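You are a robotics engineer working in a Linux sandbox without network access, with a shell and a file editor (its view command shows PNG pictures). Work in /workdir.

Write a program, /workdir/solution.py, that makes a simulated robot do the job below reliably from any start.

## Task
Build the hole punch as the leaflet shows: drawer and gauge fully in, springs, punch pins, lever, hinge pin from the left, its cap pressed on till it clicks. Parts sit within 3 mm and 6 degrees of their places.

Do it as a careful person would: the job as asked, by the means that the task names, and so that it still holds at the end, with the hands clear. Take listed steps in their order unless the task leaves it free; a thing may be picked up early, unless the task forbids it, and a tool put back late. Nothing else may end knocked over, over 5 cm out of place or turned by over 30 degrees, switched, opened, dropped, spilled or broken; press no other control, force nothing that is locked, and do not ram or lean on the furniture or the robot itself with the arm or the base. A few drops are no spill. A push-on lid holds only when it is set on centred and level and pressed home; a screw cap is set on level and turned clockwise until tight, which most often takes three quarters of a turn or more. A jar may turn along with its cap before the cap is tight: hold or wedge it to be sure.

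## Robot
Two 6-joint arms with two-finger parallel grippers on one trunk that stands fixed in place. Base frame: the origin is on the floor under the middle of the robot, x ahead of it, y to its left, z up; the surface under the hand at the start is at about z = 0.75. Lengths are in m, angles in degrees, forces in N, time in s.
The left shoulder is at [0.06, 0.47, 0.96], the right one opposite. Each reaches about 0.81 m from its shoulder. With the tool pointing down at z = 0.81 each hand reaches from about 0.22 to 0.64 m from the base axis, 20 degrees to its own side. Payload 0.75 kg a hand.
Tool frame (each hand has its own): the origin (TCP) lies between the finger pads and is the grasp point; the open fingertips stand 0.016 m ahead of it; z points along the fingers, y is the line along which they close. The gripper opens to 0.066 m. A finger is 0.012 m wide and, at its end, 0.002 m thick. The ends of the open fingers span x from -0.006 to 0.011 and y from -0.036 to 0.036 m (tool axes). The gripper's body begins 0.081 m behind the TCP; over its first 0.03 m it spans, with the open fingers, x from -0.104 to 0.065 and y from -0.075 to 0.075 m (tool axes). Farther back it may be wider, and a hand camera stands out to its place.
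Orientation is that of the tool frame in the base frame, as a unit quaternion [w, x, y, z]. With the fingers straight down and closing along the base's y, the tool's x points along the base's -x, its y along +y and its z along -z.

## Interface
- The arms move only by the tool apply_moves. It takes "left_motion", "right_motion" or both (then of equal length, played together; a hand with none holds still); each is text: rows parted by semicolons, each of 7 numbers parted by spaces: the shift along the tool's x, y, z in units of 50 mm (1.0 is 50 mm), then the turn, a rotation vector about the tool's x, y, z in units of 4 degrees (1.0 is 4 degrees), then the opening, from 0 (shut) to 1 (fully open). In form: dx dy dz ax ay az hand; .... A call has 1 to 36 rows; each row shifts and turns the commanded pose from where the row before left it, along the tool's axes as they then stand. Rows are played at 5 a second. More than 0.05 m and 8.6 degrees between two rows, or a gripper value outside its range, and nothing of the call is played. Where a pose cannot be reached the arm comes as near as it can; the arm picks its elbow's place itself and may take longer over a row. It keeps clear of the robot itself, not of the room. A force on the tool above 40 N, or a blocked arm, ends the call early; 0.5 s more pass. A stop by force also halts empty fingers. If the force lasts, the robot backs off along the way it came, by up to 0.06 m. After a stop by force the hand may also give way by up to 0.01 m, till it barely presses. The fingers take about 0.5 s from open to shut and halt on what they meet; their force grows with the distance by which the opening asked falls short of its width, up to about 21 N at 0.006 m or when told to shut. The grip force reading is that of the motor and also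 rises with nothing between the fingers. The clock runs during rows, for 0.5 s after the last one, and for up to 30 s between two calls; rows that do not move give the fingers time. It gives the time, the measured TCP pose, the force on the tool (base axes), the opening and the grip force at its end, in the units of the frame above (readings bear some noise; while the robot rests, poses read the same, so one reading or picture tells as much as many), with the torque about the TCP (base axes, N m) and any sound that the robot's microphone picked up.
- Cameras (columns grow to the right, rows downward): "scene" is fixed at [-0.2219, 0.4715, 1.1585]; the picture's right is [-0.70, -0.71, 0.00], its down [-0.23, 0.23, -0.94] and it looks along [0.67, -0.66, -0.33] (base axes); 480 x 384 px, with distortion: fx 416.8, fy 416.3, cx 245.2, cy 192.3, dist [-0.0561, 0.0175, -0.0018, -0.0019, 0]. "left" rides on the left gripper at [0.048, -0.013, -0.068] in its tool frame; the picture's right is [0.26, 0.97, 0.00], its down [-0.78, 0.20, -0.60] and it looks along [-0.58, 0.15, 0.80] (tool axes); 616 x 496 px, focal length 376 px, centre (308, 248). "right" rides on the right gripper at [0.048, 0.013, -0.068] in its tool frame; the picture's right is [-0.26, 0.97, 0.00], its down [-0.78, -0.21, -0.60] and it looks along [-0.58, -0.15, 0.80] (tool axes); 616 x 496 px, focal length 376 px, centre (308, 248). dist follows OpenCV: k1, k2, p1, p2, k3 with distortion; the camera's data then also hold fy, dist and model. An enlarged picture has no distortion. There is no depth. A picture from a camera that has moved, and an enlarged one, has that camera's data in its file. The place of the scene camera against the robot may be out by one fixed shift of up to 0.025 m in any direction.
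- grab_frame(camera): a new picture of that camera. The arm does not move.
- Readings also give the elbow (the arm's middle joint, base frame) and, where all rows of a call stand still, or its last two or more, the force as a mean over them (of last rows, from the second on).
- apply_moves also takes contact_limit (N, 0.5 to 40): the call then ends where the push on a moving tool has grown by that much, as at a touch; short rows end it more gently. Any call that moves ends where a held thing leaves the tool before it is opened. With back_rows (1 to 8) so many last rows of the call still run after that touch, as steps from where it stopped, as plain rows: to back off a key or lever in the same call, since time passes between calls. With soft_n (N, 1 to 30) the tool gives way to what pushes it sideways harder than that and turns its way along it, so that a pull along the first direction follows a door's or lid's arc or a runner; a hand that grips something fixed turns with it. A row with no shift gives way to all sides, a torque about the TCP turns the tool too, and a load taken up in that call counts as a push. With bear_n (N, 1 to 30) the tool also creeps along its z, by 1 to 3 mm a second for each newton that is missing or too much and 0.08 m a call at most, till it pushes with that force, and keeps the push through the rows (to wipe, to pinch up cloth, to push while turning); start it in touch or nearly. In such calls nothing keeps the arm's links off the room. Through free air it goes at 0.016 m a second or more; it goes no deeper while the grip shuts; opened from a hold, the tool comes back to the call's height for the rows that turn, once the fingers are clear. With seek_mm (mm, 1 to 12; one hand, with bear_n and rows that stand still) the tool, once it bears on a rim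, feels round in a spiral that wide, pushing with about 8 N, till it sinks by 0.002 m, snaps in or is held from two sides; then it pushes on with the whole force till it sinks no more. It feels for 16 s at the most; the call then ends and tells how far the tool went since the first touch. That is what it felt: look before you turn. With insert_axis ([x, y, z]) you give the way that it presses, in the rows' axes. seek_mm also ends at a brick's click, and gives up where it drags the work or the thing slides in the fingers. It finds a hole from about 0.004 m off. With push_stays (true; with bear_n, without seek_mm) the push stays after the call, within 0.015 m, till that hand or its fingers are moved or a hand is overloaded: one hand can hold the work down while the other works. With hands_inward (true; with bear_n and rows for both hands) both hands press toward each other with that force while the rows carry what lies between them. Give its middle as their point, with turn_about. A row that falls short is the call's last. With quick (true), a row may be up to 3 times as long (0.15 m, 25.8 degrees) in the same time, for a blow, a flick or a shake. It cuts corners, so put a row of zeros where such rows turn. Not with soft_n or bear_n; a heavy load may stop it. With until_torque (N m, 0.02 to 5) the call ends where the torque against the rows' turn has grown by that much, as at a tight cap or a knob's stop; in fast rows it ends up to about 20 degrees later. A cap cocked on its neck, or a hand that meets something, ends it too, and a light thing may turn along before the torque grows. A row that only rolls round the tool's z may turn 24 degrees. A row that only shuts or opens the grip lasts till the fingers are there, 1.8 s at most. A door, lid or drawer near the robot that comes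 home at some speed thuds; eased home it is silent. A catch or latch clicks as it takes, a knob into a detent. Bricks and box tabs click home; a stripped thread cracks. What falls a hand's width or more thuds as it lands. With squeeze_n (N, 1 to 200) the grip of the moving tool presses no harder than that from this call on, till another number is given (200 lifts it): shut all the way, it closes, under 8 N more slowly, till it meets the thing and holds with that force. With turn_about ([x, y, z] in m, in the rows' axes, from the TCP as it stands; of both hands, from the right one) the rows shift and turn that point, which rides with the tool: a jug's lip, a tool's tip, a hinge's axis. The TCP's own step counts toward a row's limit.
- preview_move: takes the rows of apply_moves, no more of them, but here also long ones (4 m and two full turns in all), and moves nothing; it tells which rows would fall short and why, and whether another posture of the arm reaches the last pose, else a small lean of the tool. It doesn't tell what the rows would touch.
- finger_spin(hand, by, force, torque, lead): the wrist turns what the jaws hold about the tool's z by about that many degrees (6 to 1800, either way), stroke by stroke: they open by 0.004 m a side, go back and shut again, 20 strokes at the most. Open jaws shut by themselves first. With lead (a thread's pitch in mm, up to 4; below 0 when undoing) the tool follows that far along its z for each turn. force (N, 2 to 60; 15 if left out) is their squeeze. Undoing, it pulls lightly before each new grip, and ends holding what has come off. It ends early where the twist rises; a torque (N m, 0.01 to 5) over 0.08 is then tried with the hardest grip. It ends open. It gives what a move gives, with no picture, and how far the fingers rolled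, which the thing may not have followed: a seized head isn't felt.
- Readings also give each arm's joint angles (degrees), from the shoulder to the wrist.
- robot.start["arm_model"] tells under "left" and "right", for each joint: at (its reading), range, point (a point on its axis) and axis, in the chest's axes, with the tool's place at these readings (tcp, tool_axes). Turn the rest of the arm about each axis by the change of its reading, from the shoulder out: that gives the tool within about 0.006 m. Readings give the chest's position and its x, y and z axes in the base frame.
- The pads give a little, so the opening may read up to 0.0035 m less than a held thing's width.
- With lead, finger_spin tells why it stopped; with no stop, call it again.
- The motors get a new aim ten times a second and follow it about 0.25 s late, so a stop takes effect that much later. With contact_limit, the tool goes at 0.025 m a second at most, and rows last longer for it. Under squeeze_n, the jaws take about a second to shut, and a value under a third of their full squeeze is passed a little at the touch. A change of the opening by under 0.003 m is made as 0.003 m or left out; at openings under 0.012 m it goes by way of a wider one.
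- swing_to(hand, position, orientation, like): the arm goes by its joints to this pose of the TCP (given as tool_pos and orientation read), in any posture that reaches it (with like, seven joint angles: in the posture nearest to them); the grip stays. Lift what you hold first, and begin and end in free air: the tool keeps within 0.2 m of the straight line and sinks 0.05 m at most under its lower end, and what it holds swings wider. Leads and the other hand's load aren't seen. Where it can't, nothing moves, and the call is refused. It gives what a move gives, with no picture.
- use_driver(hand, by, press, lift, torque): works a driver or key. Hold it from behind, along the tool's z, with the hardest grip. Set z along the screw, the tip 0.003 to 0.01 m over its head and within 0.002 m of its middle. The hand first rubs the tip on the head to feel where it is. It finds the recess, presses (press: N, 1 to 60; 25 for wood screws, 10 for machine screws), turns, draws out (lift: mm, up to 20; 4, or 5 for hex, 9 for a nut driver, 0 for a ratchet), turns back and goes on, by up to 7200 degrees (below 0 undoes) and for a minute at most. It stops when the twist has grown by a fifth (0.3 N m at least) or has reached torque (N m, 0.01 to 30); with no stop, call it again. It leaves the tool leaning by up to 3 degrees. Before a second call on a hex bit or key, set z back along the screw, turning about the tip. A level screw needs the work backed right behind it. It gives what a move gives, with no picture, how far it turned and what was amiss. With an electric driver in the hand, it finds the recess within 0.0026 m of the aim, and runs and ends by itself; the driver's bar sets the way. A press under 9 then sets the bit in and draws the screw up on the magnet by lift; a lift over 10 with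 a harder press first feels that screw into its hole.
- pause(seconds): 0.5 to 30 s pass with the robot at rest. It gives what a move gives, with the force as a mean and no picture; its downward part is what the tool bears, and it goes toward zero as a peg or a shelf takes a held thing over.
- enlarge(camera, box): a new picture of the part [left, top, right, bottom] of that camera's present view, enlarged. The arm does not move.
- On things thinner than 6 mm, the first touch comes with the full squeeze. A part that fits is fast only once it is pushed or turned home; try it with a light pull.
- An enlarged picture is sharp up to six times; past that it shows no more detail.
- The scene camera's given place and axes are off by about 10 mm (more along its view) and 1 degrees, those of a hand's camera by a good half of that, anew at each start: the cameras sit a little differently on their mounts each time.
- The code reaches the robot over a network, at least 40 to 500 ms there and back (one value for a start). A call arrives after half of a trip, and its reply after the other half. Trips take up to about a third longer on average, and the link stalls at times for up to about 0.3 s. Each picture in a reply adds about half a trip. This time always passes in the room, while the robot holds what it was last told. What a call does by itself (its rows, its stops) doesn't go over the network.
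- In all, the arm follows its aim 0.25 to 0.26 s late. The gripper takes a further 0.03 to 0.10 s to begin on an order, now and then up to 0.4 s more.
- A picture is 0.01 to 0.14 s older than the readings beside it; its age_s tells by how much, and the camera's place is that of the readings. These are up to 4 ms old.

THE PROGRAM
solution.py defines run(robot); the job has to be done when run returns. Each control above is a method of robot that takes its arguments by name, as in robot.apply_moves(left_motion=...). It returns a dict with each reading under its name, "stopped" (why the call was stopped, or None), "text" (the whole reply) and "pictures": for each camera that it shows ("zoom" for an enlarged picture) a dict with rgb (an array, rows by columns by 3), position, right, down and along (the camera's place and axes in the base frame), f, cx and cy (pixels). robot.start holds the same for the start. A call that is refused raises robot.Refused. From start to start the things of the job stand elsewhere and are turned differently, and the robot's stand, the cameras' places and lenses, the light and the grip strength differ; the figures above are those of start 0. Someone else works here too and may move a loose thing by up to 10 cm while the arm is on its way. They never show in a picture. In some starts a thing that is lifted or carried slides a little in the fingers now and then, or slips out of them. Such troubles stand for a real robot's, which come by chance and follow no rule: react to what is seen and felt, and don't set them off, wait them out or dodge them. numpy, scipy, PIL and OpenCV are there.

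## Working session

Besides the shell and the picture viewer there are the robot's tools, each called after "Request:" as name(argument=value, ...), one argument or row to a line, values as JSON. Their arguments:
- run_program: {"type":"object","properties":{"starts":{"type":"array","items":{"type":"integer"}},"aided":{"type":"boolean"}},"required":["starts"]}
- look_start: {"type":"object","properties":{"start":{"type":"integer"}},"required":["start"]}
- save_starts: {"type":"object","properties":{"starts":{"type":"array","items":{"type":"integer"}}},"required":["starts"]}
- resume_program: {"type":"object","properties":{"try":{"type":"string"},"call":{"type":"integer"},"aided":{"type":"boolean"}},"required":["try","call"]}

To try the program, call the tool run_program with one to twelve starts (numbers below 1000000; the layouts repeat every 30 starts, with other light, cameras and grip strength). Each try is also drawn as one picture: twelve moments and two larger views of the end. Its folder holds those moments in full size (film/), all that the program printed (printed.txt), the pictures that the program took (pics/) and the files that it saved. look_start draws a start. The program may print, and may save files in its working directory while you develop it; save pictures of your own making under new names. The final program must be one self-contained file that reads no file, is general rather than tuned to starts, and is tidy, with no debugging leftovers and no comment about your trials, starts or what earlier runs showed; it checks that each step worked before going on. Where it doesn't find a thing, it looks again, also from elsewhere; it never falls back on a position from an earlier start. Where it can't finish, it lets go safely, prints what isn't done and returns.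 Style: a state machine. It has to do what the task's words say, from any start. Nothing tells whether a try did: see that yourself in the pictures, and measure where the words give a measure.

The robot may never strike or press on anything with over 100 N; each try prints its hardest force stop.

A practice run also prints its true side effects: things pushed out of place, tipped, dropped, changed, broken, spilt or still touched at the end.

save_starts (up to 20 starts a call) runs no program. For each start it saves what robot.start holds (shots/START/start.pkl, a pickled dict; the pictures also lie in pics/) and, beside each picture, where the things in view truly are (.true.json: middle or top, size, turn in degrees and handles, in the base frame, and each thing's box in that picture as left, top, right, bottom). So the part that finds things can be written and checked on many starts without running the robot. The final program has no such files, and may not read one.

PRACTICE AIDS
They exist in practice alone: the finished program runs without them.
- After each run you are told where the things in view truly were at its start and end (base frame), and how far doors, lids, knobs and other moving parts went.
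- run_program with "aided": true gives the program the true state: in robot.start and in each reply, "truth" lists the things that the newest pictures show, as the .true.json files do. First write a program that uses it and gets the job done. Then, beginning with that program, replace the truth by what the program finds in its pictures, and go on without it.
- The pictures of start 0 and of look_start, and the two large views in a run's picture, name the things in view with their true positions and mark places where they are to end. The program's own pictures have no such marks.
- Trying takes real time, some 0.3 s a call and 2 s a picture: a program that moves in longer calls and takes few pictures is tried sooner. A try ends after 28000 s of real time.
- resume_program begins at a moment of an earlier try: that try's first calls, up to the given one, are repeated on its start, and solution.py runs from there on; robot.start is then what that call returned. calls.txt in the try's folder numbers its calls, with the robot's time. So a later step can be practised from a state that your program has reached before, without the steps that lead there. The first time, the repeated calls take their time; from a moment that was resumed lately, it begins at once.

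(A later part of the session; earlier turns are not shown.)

```bash
cd /workdir; ls; ls src; wc -l src/*; cat mk.sh; cat z_debug.py 2>/dev/null || cat src/z_debug.py
```

```text
an10.py
an11.py
an12.py
an13.py
an14.py
an15.py
an16.py
an2.py
an3.py
an4.py
an5.py
an6.py
an7.py
an8.py
an9.py
ba0.py
cams0.pkl
cams6.pkl
dev.py
e1.py
e10.py
e11.py
e12.py
e13.py
e2.py
e3.py
e4.py
e5.py
e6.py
e7.py
e8.py
e9.py
f1.py
f10.py
f2.py
f3.py
f4.py
f5.py
f6.py
f7.py
f8.py
f9.py
fit1.pkl
fit2.pkl
fit3.pkl
fit4.pkl
lever.pkl
lib0.py
lib1.py
looks.py
mk.sh
mont.py
o.sh
p1.py
p2.py
p3.py
pics
pm.py
pm2.py
r1.py
r2.py
r3.py
refit.py
res.sh
runs
s1.py
s2.py
s3.py
shots
show.py
solution.py
src
src_old
start0
t1.py
t_a.py
t_job.py
t_survey.py
tab.py
tab.txt
tab2.py
v1.py
v2.py
views.py
x1.py
x2.py
x3.py
x4.py
z_debug.py
a_geometry.py
b_shape.py
c_models.py
d_vision.py
e_kinematics.py
f_belief.py
g_arm.py
h_scene.py
i_routes.py
j_finder.py
k_plans.py
l_handling.py
m_job.py
   125 src/a_geometry.py
   156 src/b_shape.py
   220 src/c_models.py
   251 src/d_vision.py
    68 src/e_kinematics.py
    99 src/f_belief.py
   165 src/g_arm.py
   216 src/h_scene.py
   155 src/i_routes.py
   146 src/j_finder.py
   117 src/k_plans.py
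   319 src/l_handling.py
   218 src/m_job.py
  2255 total
#!/bin/bash
cd /workdir; cat src/[a-y]_*.py "$@" > solution.py; python3 -c "exec(open('/workdir/solution.py').read())"


import pickle,time,os,copy,traceback,io,base64,zlib
np.set_printoptions(precision=2,suppress=True,linewidth=220)
U=np.r_[[1000]*3,[57.3]*3];DBG=dict(n=0,calls=0,t0=time.process_time(),k=0);RESUME=None
def say(*a):
    print(f"[{DBG['calls']}]",*a,file=open('out.txt','a'))
def track(M,r,*a,**k):
    for h in a[0]:
        A=M.arms[h];q=A.aim-sag_and_friction(A.joints)[0];T=forward(A.joints);d=difference(forward(q),T)
        print(DBG['calls'],h[0],len(a[0][h]),(A.joints/DEG).round().astype(int),'res',(A.joints-q)/DEG,'mm',(T[:3,3]-forward(q)[:3,3])*1000,'F',A.force,file=open('track.txt','a'))
def _wrap(cls,name,after):
    f=getattr(cls,name)
    def g(self,*a,**k):
        r=f(self,*a,**k);after(self,r,*a,**k);return r
    setattr(cls,name,g)
class _Counting:
    def __init__(s,r): s.r=r;s.start=r.start;s.Refused=r.Refused
    def __getattr__(s,n):
        def call(**k):
            try: o=getattr(s.r,n)(**k)
            except s.r.Refused as e: say('REFUSED',n,str(e)[:200]);raise
            DBG['calls']+=1;DBG['t']=o.get('time_s',DBG.get('t'))
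            if o.get('stopped'): say('STOPPED',o['stopped'])
            for line in o['text'].split('\n') if n not in('enlarge','grab_frame') else []:
                if line.strip() and not line.startswith(('left_','right_','chest','time_s','left joints','right joints')): say('TEXT',line[:300])
            return o
        return call
def _looked(S,v,hand,*a,**k):
    DBG['n']+=1
    d=dict(jpg=cv2.imencode('.jpg',v.rgb[:,:,::-1],[1,96])[1],f=v.f,centre=v.centre,camera=v.camera,hand=hand,things={n:S.belief.world(n) for n in S.shapes},fits=list(v.fits),
           tools={h:(S.belief.world(h),S.arms[h].gap+0.002*(S.held_by(h) is not None)) for h in HANDS})
    pickle.dump(d,open(f"L{DBG['n']:03d}.pkl",'wb'))
    say(f"L{DBG['n']}",hand,f"z{v.f/376:.1f}",' '.join(f"{n or 'board'}:{f.support:.2f}/{f.count}{'' if f.taken else '!'}{f.note}" for n,f in v.fits.items() if f.count))
_wrap(Scene,'look',_looked);_wrap(Mover,'play',track)
_measure=Scene.measure
def measure(S,v,n):
    c=v.hand+' camera';r0=inverse(S.belief.world(c))@S.belief.world(n);f=_measure(S,v,n);r1=inverse(S.belief.world(c))@S.belief.world(n)
    m=S.shapes[n].middle if n else apply(inverse(r0),[0,0,0.15]);f.note=f"({np.linalg.norm(apply(r1,m)-apply(r0,m))*1000:.1f},{size_of(difference(r0,r1))[1]:.1f}d)";return f
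Scene.measure=measure
def fmtp(M): return f"{M[:3,3]*1000} {turn_vector(M[:3,:3])/DEG}"
_wrap(Finder,'find',lambda F,r,n,*a:say('find',n,r and fmtp(F.belief.world(n)),f"cpu {time.process_time()-DBG['t0']:.0f}"))
_wrap(Scene,'find_fingers',lambda S,r,h:say('fingers',h,r,difference(S.arms[h].mount,S.belief.local[h+' camera'])*U))
_wrap(Scene,'find_board',lambda S,r,h:say('board',h,r))
_wrap(Planner,'stopover',lambda P,r,n,*a:say('stopover',n,r and (fmtp(r[0]),r[1].hand,r[1].lean)))
_wrap(Handler,'pick',lambda H,r,n,k,p:say('picked',n,p.hand,p.lean,'gap',round(H.scene.arms[p.hand].gap*1000,1),'slip',difference(inverse(p.hold),H.belief.local[n])*U))
_wrap(Router,'watch',lambda R,r,h,*a:say('watch',h,r,R.belief.world(h+' camera')[:3,3]*1000))
def _fit(tag):
    def f(F,r,*a,**k):
        al,si=F.error();d=F.belief.doubt(F.name,'base');L=lever_of(pose(-F.seat.tip));sd=np.sqrt(np.diag(L@d@L.T))*U
        say('  ',tag,*((round(a[tag=='peck']*1000,1),) if tag!='look' else ()),f'short {al*1000:.1f} aside',si*1000,'rot',difference(F.tool(al),F.belief.world(F.hand))[3:]*57.3,'F',F.scene.arms[F.hand].force,*(('sd',sd,'base',F.belief.world('base')[:2,3]*1000) if tag=='look' else ()))
    return f
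for n in('look','slide_to','peck'): _wrap(Fitting,n,_fit(n))
_init=Fitting.__init__
def _new(F,*a): _init(F,*a);DBG['F']=F
Fitting.__init__=_new
_wrap(Job,'check',lambda J,r:say('check',J.name,r,fmtp(inverse(J.seat.pose)@J.belief.local[J.name]),'base',fmtp(J.belief.world('base'))))
_wrap(Fitting,'push_home',lambda F,r:say('pushed',F.name,F.hand,F.plan.lean,fmtp(inverse(F.seat.pose)@F.belief.local[F.name]),'base',fmtp(F.belief.world('base'))))
def _statics():
    d={}
    for k,v in list(globals().items()):
        if isinstance(v,(type,Shape,Kind)) and not k.startswith('_'): d[k]=v
    for k,s in SEATS.items():
        d['seat',k]=s;d['shape',k]=s.kind.shape
        for i,g in enumerate(s.kind.grips+[s.push]):
            if g: d['grip',k,i]=g
    return d
def dump_job(job):
    ids={id(v):k for k,v in _statics().items()};ids[id(job.scene.robot)]='robot'
    for v in job.scene.lenses.values(): v.rgb=v.smooth=None;v.hands=[]
    class P(pickle.Pickler):
        def persistent_id(s,o): return ids.get(id(o))
    b=io.BytesIO();P(b).dump((job,{k:DBG[k] for k in('n','calls','k')}));return b.getvalue()
def load_job(data,robot):
    d=_statics();d['robot']=robot
    class P(pickle.Unpickler):
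        def persistent_load(s,k): return d[k]
    job,dbg=P(io.BytesIO(data)).load();DBG.update(dbg);return job
_step=Job.step
def step(J):
    DBG['k']+=1;open(f"S{DBG['k']:02d}.pkl",'wb').write(dump_job(J))
    say(f"==== S{DBG['k']:02d}",J.state,J.name,J.plan and (J.plan.hand,J.plan.lean),f"cpu {time.process_time()-DBG['t0']:.0f} t {DBG.get('t')}");_step(J)
Job.step=step
def run(robot):
    robot=_Counting(robot)
    try:
        J=load_job(zlib.decompress(base64.b64decode(RESUME)),robot) if RESUME else Job(robot)
        if RESUME:
            DBG['k']-=1
            if 'left_tool_pos' in robot.start:
                J.mover.take(robot.start)
                for A in J.mover.arms.values():
                    if A.gap>A.opening+0.004 and not J.scene.held_by(A.hand) or A.gap<A.opening-0.004: A.opening=A.gap
            for h in HANDS: J.mover.anchor(h)
        go(J)
    except Exception: say(traceback.format_exc());print(traceback.format_exc()[-300:])
def go(J): J.run()
```

```bash
cd /workdir; cat src/a_geometry.py src/b_shape.py src/c_models.py
```

```text
"""Builds the hole punch with two arms, guided by the hand cameras.

Every thing is described by a small solid model. Its edges are fitted to the pictures, which gives
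the pose of the cameras over the parts board and the pose of each part, lying or held.
Poses are 4 x 4 matrices in metres; the models are written in millimetres.
"""
import collections
import functools
import heapq
import itertools

import cv2
import numpy as np
from scipy.spatial import ConvexHull
from scipy.spatial.transform import Rotation

MM = 0.001
DEG = np.pi / 180
X, Y, Z = np.eye(3)
HANDS = ("left", "right")


# ---------------------------------------------------------------- geometry

def unit(v):
    v = np.asarray(v, float)
    return v / (np.linalg.norm(v, axis=-1, keepdims=True) + 1e-12)


def skew(v):
    return np.array([[0, -v[2], v[1]], [v[2], 0, -v[0]], [-v[1], v[0], 0]])


def turn(vector):
    """Rotation matrix of a rotation vector."""
    angle = np.sqrt(np.dot(vector, vector))
    k = skew(vector)
    if angle < 1e-9:
        return np.eye(3) + k
    return np.eye(3) + np.sin(angle) / angle * k + (1 - np.cos(angle)) / angle ** 2 * k @ k


def turn_vector(rotation):
    return cv2.Rodrigues(np.ascontiguousarray(rotation))[0].ravel() if np.trace(rotation) < 2.99 else 0.5 * np.array(
        [rotation[2, 1] - rotation[1, 2], rotation[0, 2] - rotation[2, 0], rotation[1, 0] - rotation[0, 1]])


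def turn_onto(a, b):
    """The shortest rotation that takes direction a to direction b."""
    axis = np.cross(a, b)
    return turn(unit(axis) * np.arctan2(np.linalg.norm(axis), np.dot(a, b)))


def pose(position=(0, 0, 0), rotation=None):
    m = np.eye(4)
    m[:3, 3] = position
    if rotation is not None:
        m[:3, :3] = rotation
    return m


def at(x=0.0, y=0.0, z=0.0, yaw=0.0):
    """A pose from millimetres and a turn about z in degrees."""
    return pose(np.array([x, y, z]) * MM, turn(Z * yaw * DEG))


def inverse(m):
    return pose(-m[:3, :3].T @ m[:3, 3], m[:3, :3].T)


def moved(m, shift):
    return pose(m[:3, 3] + shift, m[:3, :3])


def apply(m, points):
    return np.asarray(points) @ m[:3, :3].T + m[:3, 3]


def stepped(m, step):
    """The pose after a shift and a turn along its own axes."""
    return m @ pose(step[:3], turn(step[3:]))


def turned_about(m, point, rotation):
    return pose(point + rotation @ (m[:3, 3] - point), rotation @ m[:3, :3])


def difference(a, b):
    """The step, along the axes of a, that leads from a to b."""
    d = inverse(a) @ b
    return np.r_[d[:3, 3], turn_vector(d[:3, :3])]


def between(a, b, share):
    return stepped(a, difference(a, b) * share)


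def spread(shift_mm, turn_deg, frame=None):
    """Covariance of a pose's step, from errors along the axes of a frame given relative to that pose."""
    sigma = np.r_[np.ones(3) * shift_mm * MM, np.ones(3) * turn_deg * DEG]
    lever = np.eye(6) if frame is None else lever_of(frame)
    return lever @ np.diag(sigma ** 2) @ lever.T


def lever_of(frame):
    """Turns a small step along a frame's own axes into the same motion along the outer axes."""
    lever = np.zeros((6, 6))
    lever[:3, :3] = lever[3:, 3:] = frame[:3, :3]
    lever[:3, 3:] = skew(frame[:3, 3]) @ frame[:3, :3]
    return lever


def size_of(step):
    """Millimetres and degrees of a step."""
    return np.linalg.norm(step[:3]) / MM, np.linalg.norm(step[3:]) / DEG


def yaw_of(direction):
    return np.arctan2(direction[1], direction[0]) / DEG


def angle_between(a, b):
    return np.arccos(np.clip(unit(a) @ unit(b), -1, 1)) / DEG


# ---------------------------------------------------------------- solid models

def circle(radius, centre=(0, 0), sides=24, phase=0.5):
    angles = (np.arange(sides) + phase) * 2 * np.pi / sides
    return np.c_[np.cos(angles), np.sin(angles)] * radius + centre


def octagon(across_flats):
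    return circle(across_flats / 2 / np.cos(np.pi / 8), sides=8)


def rectangle(a, b):
    return np.array([[a[0], b[0]], [a[1], b[0]], [a[1], b[1]], [a[0], b[1]]], float)


def layer(outline, level, axis=2):
    """A flat outline placed at a level along an axis."""
    return np.insert(np.asarray(outline, float), axis, level, axis=1)


class Shape:
    """A union of convex solids with lines drawn on them; knows which of its edges a camera sees."""

    def __init__(self):
        self.corners = np.zeros((0, 3))
        self.solids, self.pieces, self.lines = [], [], []
        self.sketches = {}

    def _add_corners(self, points):
        first = len(self.corners)
        self.corners = np.vstack([self.corners, np.asarray(points, float) * MM])
        return first

    def solid(self, points, bevel=0.0, edges=True, creases=True):
        first = self._add_corners(points)
        hull = ConvexHull(self.corners[first:])
        planes = hull.equations
        self.pieces.append(hull.points)
        self.solids.append(planes[np.unique(planes.round(5), axis=0, return_index=True)[1]])
        for face, others in enumerate(hull.neighbors if edges else []):
            for k, other in enumerate(others):
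                bend = planes[face, :3] @ planes[other, :3]
                if other > face and bend < 0.9999:
                    i, j = np.delete(hull.simplices[face], k) + first
                    crease = creases and bend < 0.9
                    self.lines.append((i, j, planes[face, :3], planes[other, :3], bevel * MM * (bend < 0.9), crease, False))
        return self

    def prism(self, outline, span, axis=2, **options):
        return self.solid(np.vstack([layer(outline, level, axis) for level in span]), **options)

    def box(self, x, y, z, **options):
        return self.prism(rectangle(sorted(x), sorted(y)), z, **options)

    def lathe(self, profile, centre=(0, 0), axis=2, sides=24, **options):
        """A convex round solid from pairs of level and radius."""
        return self.solid(np.vstack([layer(circle(r, centre, sides), level, axis) for level, r in profile]), **options)

    def draw(self, outline, level, axis=2, facing=1):
        """A closed line on a face, such as the mouth of a hole."""
        first, count = self._add_corners(layer(outline, level, axis)), len(outline)
        normal = np.eye(3)[axis] * facing
        self.lines += [(first + k, first + (k + 1) % count, normal, normal, 0.0, True, True) for k in range(count)]
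        return self

    def add(self, other):
        first = self._add_corners(other.corners / MM)
        self.solids += other.solids
        self.pieces += other.pieces
        self.lines += [(line[0] + first, line[1] + first) + line[2:] for line in other.lines]
        return self

    def finish(self, spacing=0.5):
        """Samples the edges and drops those that lie within the body or on a flat seam."""
        self.planes = np.vstack(self.solids)
        self.first_plane = np.cumsum([0] + [len(s) for s in self.solids[:-1]])
        self.spacing = spacing * MM
        self.middle = (self.corners.min(0) + self.corners.max(0)) / 2
        self.radius = np.linalg.norm(self.corners - self.middle, axis=1).max()
        i, j, n1, n2, bevel, crease, drawn = (np.array(column) for column in zip(*self.lines))
        run = self.corners[j] - self.corners[i]
        counts = np.maximum(1, np.round(np.linalg.norm(run, axis=1) / self.spacing)).astype(int)
        line = np.repeat(np.arange(len(i)), counts)
        share = np.concatenate([(np.arange(n) + 0.5) / n for n in counts])
        point = self.corners[i][line] + run[line] * share[:, None]
        n1, n2, bevel, crease, drawn = n1[line], n2[line], bevel[line], crease[line], drawn[line]
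        cosine = (n1 * n2).sum(1, keepdims=True)
        along1, along2 = unit(n1 * cosine - n2), unit(n2 * cosine - n1)
        open1 = self.distance(point + (n1 * 0.05 + along1 * 0.1) * MM) > 0
        open2 = self.distance(point + (n2 * 0.05 + along2 * 0.1) * MM) > 0
        free = self.distance(point + unit(n1 + n2) * 0.1 * MM) > 0
        convex = open1 & open2 & free
        hollow = (open1 ^ open2) & ~free & crease & ~drawn
        n1, n2 = (np.where((hollow & open2)[:, None], -n1, n1), np.where((hollow & open1)[:, None], -n2, n2))
        keep = convex | hollow | (drawn & free)
        self.line, self.share, self.ends = line[keep], share[keep], np.c_[i, j]
        self.point, self.tangent, self.n1, self.n2 = point[keep], unit(run)[line][keep], n1[keep], n2[keep]
        self.bevel, self.crease, self.flat = (bevel * convex)[keep], crease[keep], (hollow | drawn)[keep]
        self.rank = (np.arange(len(self.point)) * 0.6180339887) % 1
        self.feelers = point[np.unique(np.round(point / (4 * MM)), axis=0, return_index=True)[1]]
        return self

    def distance(self, points):
        """About how far the points are from the body; below zero inside it."""
        heights = points @ self.planes[:, :3].T + self.planes[:, 3]
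        return np.maximum.reduceat(heights, self.first_plane, axis=1).min(1)

    def hides(self, eye, points, swell=0.0):
        """Tells for each point whether the body lies between it and the eye."""
        start = (self.planes[:, :3] @ eye + self.planes[:, 3] - swell).astype(np.float32)
        rate = ((points - eye) @ self.planes[:, :3].T).astype(np.float32)
        rate[np.abs(rate) < 1e-9] = 1e-9
        crossing = -start / rate
        enter = np.maximum.reduceat(np.where(rate < 0, crossing, 0), self.first_plane, axis=1)
        leave = np.minimum.reduceat(np.where(rate > 0, crossing, 1), self.first_plane, axis=1)
        return (enter < leave).any(1)

    def edges_facing(self, eye):
        """Indices and places of the edge samples that face the eye, and which of them are outlines."""
        sight = unit(eye - self.point)
        front1, front2 = (self.n1 * sight).sum(1), (self.n2 * sight).sum(1)
        outline = (front1 * front2 < 0) & ~self.flat
        index = np.flatnonzero(outline | (self.crease & (front1 > 0.08) & (front2 > 0.08)))
        middle = unit(self.n1[index] + self.n2[index])
        side = unit(np.cross(self.tangent[index], sight[index]))
        side *= np.sign((side * middle).sum(1))[:, None]
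        outward = np.where(outline[index, None], side, middle)
        inset = middle / (middle * self.n1[index]).sum(1, keepdims=True)
        place = self.point[index] + self.bevel[index, None] * (outward - inset)
        return index, place, self.point[index] + middle * 0.15 * MM, outline[index]



    def sketch(self, eye):
        """A few edge points, with their directions, as they show from about that side."""
        key = tuple(np.round(unit(eye - self.middle) * 5).astype(int))
        if key not in self.sketches:
            index, points, probes, outline = self.edges_facing(eye)
            length = np.linalg.norm(np.cross(self.tangent[index], unit(eye - points)), axis=1) * (0.3 + 0.7 * outline)
            order = np.argsort(self.rank[index] / (length + 1e-6))[:600]
            order = order[~self.hides(eye, probes[order])][:int(np.clip(self.radius / MM, 40, 150))]
            self.sketches[key] = points[order], self.tangent[index[order]]
        return self.sketches[key]

    def gap_to(self, other, relative, within=0.03):
        """The least distance to another shape, whose pose is given in this one's frame."""
        gap = within
        for a, b, m in ((self, other, relative), (other, self, inverse(relative))):
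            if np.linalg.norm(apply(m, b.middle) - a.middle) < a.radius + b.radius + within:
                points = apply(m, b.feelers)
                points = points[((points > a.corners.min(0) - within) & (points < a.corners.max(0) + within)).all(1)]
                if len(points):
                    gap = min(gap, a.distance(points).min())
        return gap


# ---------------------------------------------------------------- the things of the job

def make_board():
    s = Shape().box((-120, 160), (-345, 345), (-12, 0), bevel=0.6)
    s.box((152, 160), (-345, 345), (0, 15.4), bevel=0.6)
    s.box((-75, 75), (-85, 85), (0, 1))
    s.box((101, 123), (-195, -105), (0, 17.7), bevel=0.6)
    s.box((108, 122), (-290, -266), (0, 6), bevel=0.6)
    s.box((9, 105.5), (253, 261), (0, 8), bevel=0.6).box((9, 105.5), (289, 297), (0, 8), bevel=0.6)
    for y in (125, 175):
        s.draw(circle(3.6, (112, -y), 12), 17.7)
        s.lathe([(0, 3.5), (6, 3.5)], (105, y), sides=16)
    for y in (-303, -223):
        s.box((50, 70), (y - 4, y + 4), (0, 9.8), bevel=0.5)
        for x in (54, 63.3):
            s.box((x, x + 2.7), (y - 4, y + 4), (9.8, 12.8), bevel=0.5)
    return s.finish(1.0)


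def make_base():
    s = Shape().box((-58, 58), (-61, 61), (1, 3.5), bevel=0.3).box((-58, 58), (-62, 62), (3.5, 20), bevel=1.5)
    for k in (-1, 1):
        s.box((3, 36), (k * 24, k * 46), (24, 41), bevel=0.8).box((25, 36), (k * 24, k * 46), (20, 25), bevel=0.8)
        s.lathe([(41, 8.9), (44.7, 8.9)], (14, k * 35)).draw(circle(7.2, (14, k * 35)), 44.71)
        s.box((29, 58), (k * 52, k * 56), (20, 87), bevel=0.8).box((29, 58), (k * 45, k * 52), (61, 67), bevel=0.8)
        for x in ((29, 33.5), (54.5, 58)):
            s.box(x, (k * 45, k * 52), (67, 72.7), bevel=0.8)
        s.draw(circle(3.2, (44, 78), 16), k * 56, 1, k).draw(circle(3.2, (44, 78), 16), k * 52, 1, -k)
    s.draw(rectangle((-2, 30), (5, 16.2)), -62, 1, -1).draw(rectangle((-40, -28), (8.4, 16.2)), 62, 1, 1)
    return s.finish()


def make_drawer():
    s = Shape().box((0, 118), (-15.35, 15.35), (0, 10.5), bevel=0.8).draw(rectangle((2, 116), (-13.35, 13.35)), 10.5)
    return s.box((-2.5, 0), (-18, 18), (0, 15), bevel=0.8).box((-18.5, -2.5), (-7, 7), (0, 17.8), bevel=1.5).finish()


def make_gauge():
    return Shape().box((0, 100), (-5.65, 5.65), (0, 7.3), bevel=0.6).box((-12, 0), (-9.2, 9.2), (0, 22.7), bevel=1.5).finish()


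def make_spring():
    return Shape().lathe([(0, 6.35), (17.4, 6.35)], bevel=0.7).draw(circle(4.7), 17.4).finish()


def make_pin():
    return Shape().lathe([(0, 7), (7, 7)]).lathe([(-34.5, 3), (0, 3)]).finish()


def make_lever():
    s = Shape().lathe([(-51.5, 6.95), (51.5, 6.95)], axis=1, bevel=0.5).box((-10, 9.7), (-51.5, 51.5), (-10.85, -6.85), bevel=0.8)
    wing = np.vstack([[(-9, 44.2)], circle(5.45, (-40.5, 38.75), 16, 0)[4:8], [(-53.8, 25.4)]])
    handle = np.vstack([[(-50, 25.1)], circle(8.1, (-91.9, 17), 16, 0)[4:9]])
    for outline in (wing, handle):
        s.prism(np.vstack([outline, outline * [1, -1]]), (-10.85, -6.85), bevel=0.8)
    for k in (-1, 1):
        s.box((-91.9, -5.5), (k * 22.2, k * 25.1), (-6.85, 0.7), bevel=0.8).draw(circle(2.9, sides=16), k * 51.5, 1, k)
    return s.finish()


def octagonal(profile):
    """An eight-sided solid along x from pairs of level and width across the flats."""
    return Shape().solid(np.vstack([layer(octagon(width), level, 0) for level, width in profile]))


def make_hinge_pin():
    s = octagonal([(-11.7, 10.8), (-10.9, 12.05), (0, 12.05)])
    return s.lathe([(0, 2.47), (121.5, 2.47), (124.5, 1.1)], axis=0, creases=False).draw(circle(1.1, sides=8), 124.5, 0).finish()


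def make_cap():
    return octagonal([(-15.9, 10.2), (-14.3, 12.05), (0, 12.05)]).draw(octagon(6), 0, 0).finish()


def make_leaflet():
    return Shape().prism([(172, -12), (385, 255), (400, 255), (400, -12)], (-260, 260), axis=1).finish(8)


@functools.lru_cache(maxsize=200)
def make_fingers(gap_mm, whole_hand=False):
    """The fingers in the tool's frame; the whole hand has the gripper's body and the camera as well."""
    s = Shape()
    for k in (-1, 1):
        def sides(z):
            return k * (gap_mm / 2 + 0.08 + 0.0974 * (16 - z)), k * (gap_mm / 2 + 1.8 + 0.4365 * (16 - z))

        s.solid([(x, y, z) for z in (16, -38) for x in (-0.9 - 0.357 * (16 - z), 9.1 + 0.193 * (16 - z)) for y in sides(z)])
        s.lines = [line for line in s.lines if s.corners[list(line[:2]), 2].max() > 0 or whole_hand]
        knee = [(19.5, -38), (12.5, -39)] + list(circle(8.5, (18, -48.84), 16)[[2, 1, 0, 15, 14, 13, 12]])
        s.solid([(x, y, z) for x, z in knee for y in (sides(z)[0], sides(-38)[1])], edges=whole_hand)
        s.box((-20, 20), (k * (gap_mm / 2 + 7), sides(-38)[1]), (-81, -38 if whole_hand else -57), edges=whole_hand)
    if whole_hand:
        s.box((-30, 45), (-75, 75), (-190, -81)).box((-104, 65), (-45, 45), (-150, -81)).box((32, 64), (-30, 30), (-81, -60))
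    return s.finish(3 if whole_hand else 0.5)


BOARD, BASE, LEAFLET = make_board(), make_base(), make_leaflet()
TABLE = Shape().box((-400, 600), (-800, 800), (-40, -12)).finish(100)


class Grip:
    """A way to hold a part: the point between the fingertips, the closing line and the way of the fingers.

    With no width it is a way to push the part with the edge of the shut fingertips.
    """
    PINCH, NAIL = np.array([4, 0, 12]) * MM, np.array([-0.9, 0, 16]) * MM

    def __init__(self, point, closing, approach, width, leans, cost=0.0, for_fitting=True):
        self.point, self.closing, self.approach = np.array(point) * MM, unit(closing), unit(approach)
        self.width, self.leans, self.cost, self.for_fitting = width * MM, leans, cost, for_fitting
        self.touch = self.PINCH if width else self.NAIL

    def tool(self, lean):
        """The tool's pose in the part's frame, leaning toward its camera by so many degrees."""
        axes = np.c_[np.cross(self.closing, self.approach), self.closing, self.approach] @ turn(Y * -lean * DEG)
        return pose(self.point - axes @ self.touch, axes)


class Kind:
    """A sort of part: its shape, the ways it can lie and the ways it can be held. 

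    Round ones have an axis; reversed turns one end for end that looks much the same then.
    """

    def __init__(self, shape, weight_centre, undersides, grips, axis=None, reversed=None):
        self.shape, self.grips, self.axis, self.reversed = shape, grips, axis, reversed
        self.centre = np.array(weight_centre) * MM
        self.rests = [self._resting(unit(down)) for down in undersides]
        self.long = shape.radius > 0.04

    def _resting(self, down):
        """The pose in which the part lies on that side, its weight's centre over the origin."""
        planes = ConvexHull(self.shape.corners).equations
        depth = -(planes[:, :3] @ self.centre + planes[:, 3])
        face = np.argmax(planes[:, :3] @ down / depth)
        normal = planes[face, :3]
        rotation = turn(X * np.pi) @ turn_onto(normal, Z) if normal[2] > 0.5 else turn_onto(normal, -Z)
        return pose(Z * depth[face] - rotation @ self.centre, rotation)

    def spins(self):
        """The turns about its axis that leave a part looking the same."""
        return [np.eye(4)] if self.axis is None else [pose(rotation=turn(self.axis * a * DEG)) for a in range(0, 360, 15)]

    def levelled(self, place):
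        """The same pose of a round part, spun so that its y lies level."""
        side = np.cross(Z, place[:3, :3] @ (Z if self.axis is None else self.axis))
        if self.axis is not Z or np.linalg.norm(side) < 0.2:
            return place
        local = place[:3, :3].T @ unit(side)
        return place @ pose(rotation=turn(self.axis * np.arctan2(np.cross(Y, local) @ self.axis, local @ Y)))


def both_ways(point, closing, approach, width, leans, **options):
    return [Grip(point, closing * k, approach, width, leans, **options) for k in (1, -1)]


USUAL_LEANS, ANY_LEAN = (20, 28, 12, 36), (0, 15, -15, 30)
DRAWER = Kind(make_drawer(), (48, 0, 4), [-Z, Z, Y, -Y],
              [Grip((72, 0, 7.5), Y, -Z, 30.7, USUAL_LEANS)] + both_ways((50, 0, 7.5), Y, -Z, 30.7, ANY_LEAN, for_fitting=False))
GAUGE = Kind(make_gauge(), (25, 0, 7), [-Z, Y, -Y],
             [Grip((64, 0, 6.8), Y, -Z, 11.3, USUAL_LEANS)] + both_ways((28, 0, 6.8), Y, -Z, 11.3, ANY_LEAN, for_fitting=False)
             + both_ways((-6, 0, 17), X, -Z, 12, (-40, 50), for_fitting=False, cost=20))
SPRING = Kind(make_spring(), (0, 0, 9), [-Z, X], [Grip((0, 0, 11.5), Y, -Z, 13, USUAL_LEANS + (5, -45, -52))], axis=Z)
PIN = Kind(make_pin(), (0, 0, -7), [-Z, X, Z], [Grip((0, 0, 3), Y, -Z, 14, USUAL_LEANS + (5, -15, -30, -45, -52))], axis=Z)
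LEVER = Kind(make_lever(), (-25, 0, -6), [-Z], both_ways((-24, 0, -0.5), Y, -Z, 50.2, (12, 20, 4, 28, -10, -20)))
HINGE_PIN = Kind(make_hinge_pin(), (30, 0, 0), [-Z],
                 [Grip((-7, 0, -1), Y, -Z, 12, USUAL_LEANS)] + both_ways((30, 0, 0), Y, -Z, 5, ANY_LEAN, for_fitting=False), axis=X)
CAP = Kind(make_cap(), (-8.5, 0, 0), [-Z, X, -X],
           [Grip((-10, 0, 0.5), Y, -Z, 12, USUAL_LEANS + (50, 60)), Grip((-5, 0, 0.5), -Y, -Z, 12, (50,), for_fitting=False)],
           axis=X, reversed=at(-15.9, 0, 0, 180))
PUNCH = Kind(BASE, (0, 0, 15), [-Z], [])


class Seat:
    """A part's place on the base and its way in. Distances are millimetres short of the place.

    The tip leads, and meets an opening at each of the mouths. Within the slack the part counts as home.
    """

    def __init__(self, kind, place, way, tip, mouths, let_go, slack, push=None, rests_on=()):
        self.kind, self.pose, self.way, self.tip = kind, place, way, np.array(tip) * MM
        self.mouths, self.let_go, self.slack = np.array(mouths) * MM, let_go * MM, slack * MM
        self.push, self.rests_on = push, rests_on

    def short(self, distance):
        return moved(self.pose, -self.way * distance)

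    def spin_of(self, place):
        """How a round part at that place is spun about its axis, against the seat."""
        if self.kind.axis is None:
            return np.eye(3)
        rotation = self.pose[:3, :3].T @ place[:3, :3]
        return turn_onto(rotation @ self.kind.axis, self.kind.axis) @ rotation

    def misfit(self, place, point):
        """How far a point of the part is short of its place and off its way, and the part's tilt in degrees."""
        away = apply(place, point) - apply(self.pose, point)
        tilt = turn_vector((self.pose[:3, :3] @ self.spin_of(place)).T @ place[:3, :3])
        return -away @ self.way, np.linalg.norm(np.cross(away, self.way)), np.linalg.norm(tilt) / DEG


def push_at(x, z, leans):
    return Grip((x, 0, z), Y, -Z, 0, leans)


LOW_PUSH, FLAT_PUSH = (32, 27, 38, 23), (80, 72, 60, 45, 30)
SEATS = {
    "drawer": Seat(DRAWER, at(14, -62, 5.4, 90), Y, (118, 0, 5), [118], 86, 1.2, push_at(-18.5, 9, LOW_PUSH)),
    "gauge": Seat(GAUGE, at(-34, 62, 8.6, -90), -Y, (100, 0, 3.6), [100], 77, 1.2, push_at(-12, 7, LOW_PUSH)),
    "left spring": Seat(SPRING, at(14, 35, 41), -Z, (0, 0, 0), [3.7], 0.3, 2),
    "right spring": Seat(SPRING, at(14, -35, 41), -Z, (0, 0, 0), [3.7], 0.3, 2),
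    "left pin": Seat(PIN, at(14, 35, 59), -Z, (0, 0, -34.5), [34.5, 16.5], 2, 2.2, rests_on=["left spring"]),
    "right pin": Seat(PIN, at(14, -35, 59), -Z, (0, 0, -34.5), [34.5, 16.5], 2, 2.2, rests_on=["right spring"]),
    "lever": Seat(LEVER, at(44, 0, 78), -Z, (0, 0, -10), [19.8, 5.5], 0.3, 1.5),
    "hinge pin": Seat(HINGE_PIN, at(44, 56, 78, -90), -Y, (124.5, 0, 0), [124.5, 120, 16.5], 1, 3,
                      push_at(-11.7, 0, FLAT_PUSH), rests_on=["lever"]),
    "cap": Seat(CAP, at(44, -56.5, 78, 90), Y, (0, 0, 0), [12], 2.2, 1.8, push_at(-15.9, 0, FLAT_PUSH), rests_on=["hinge pin"]),
}
```

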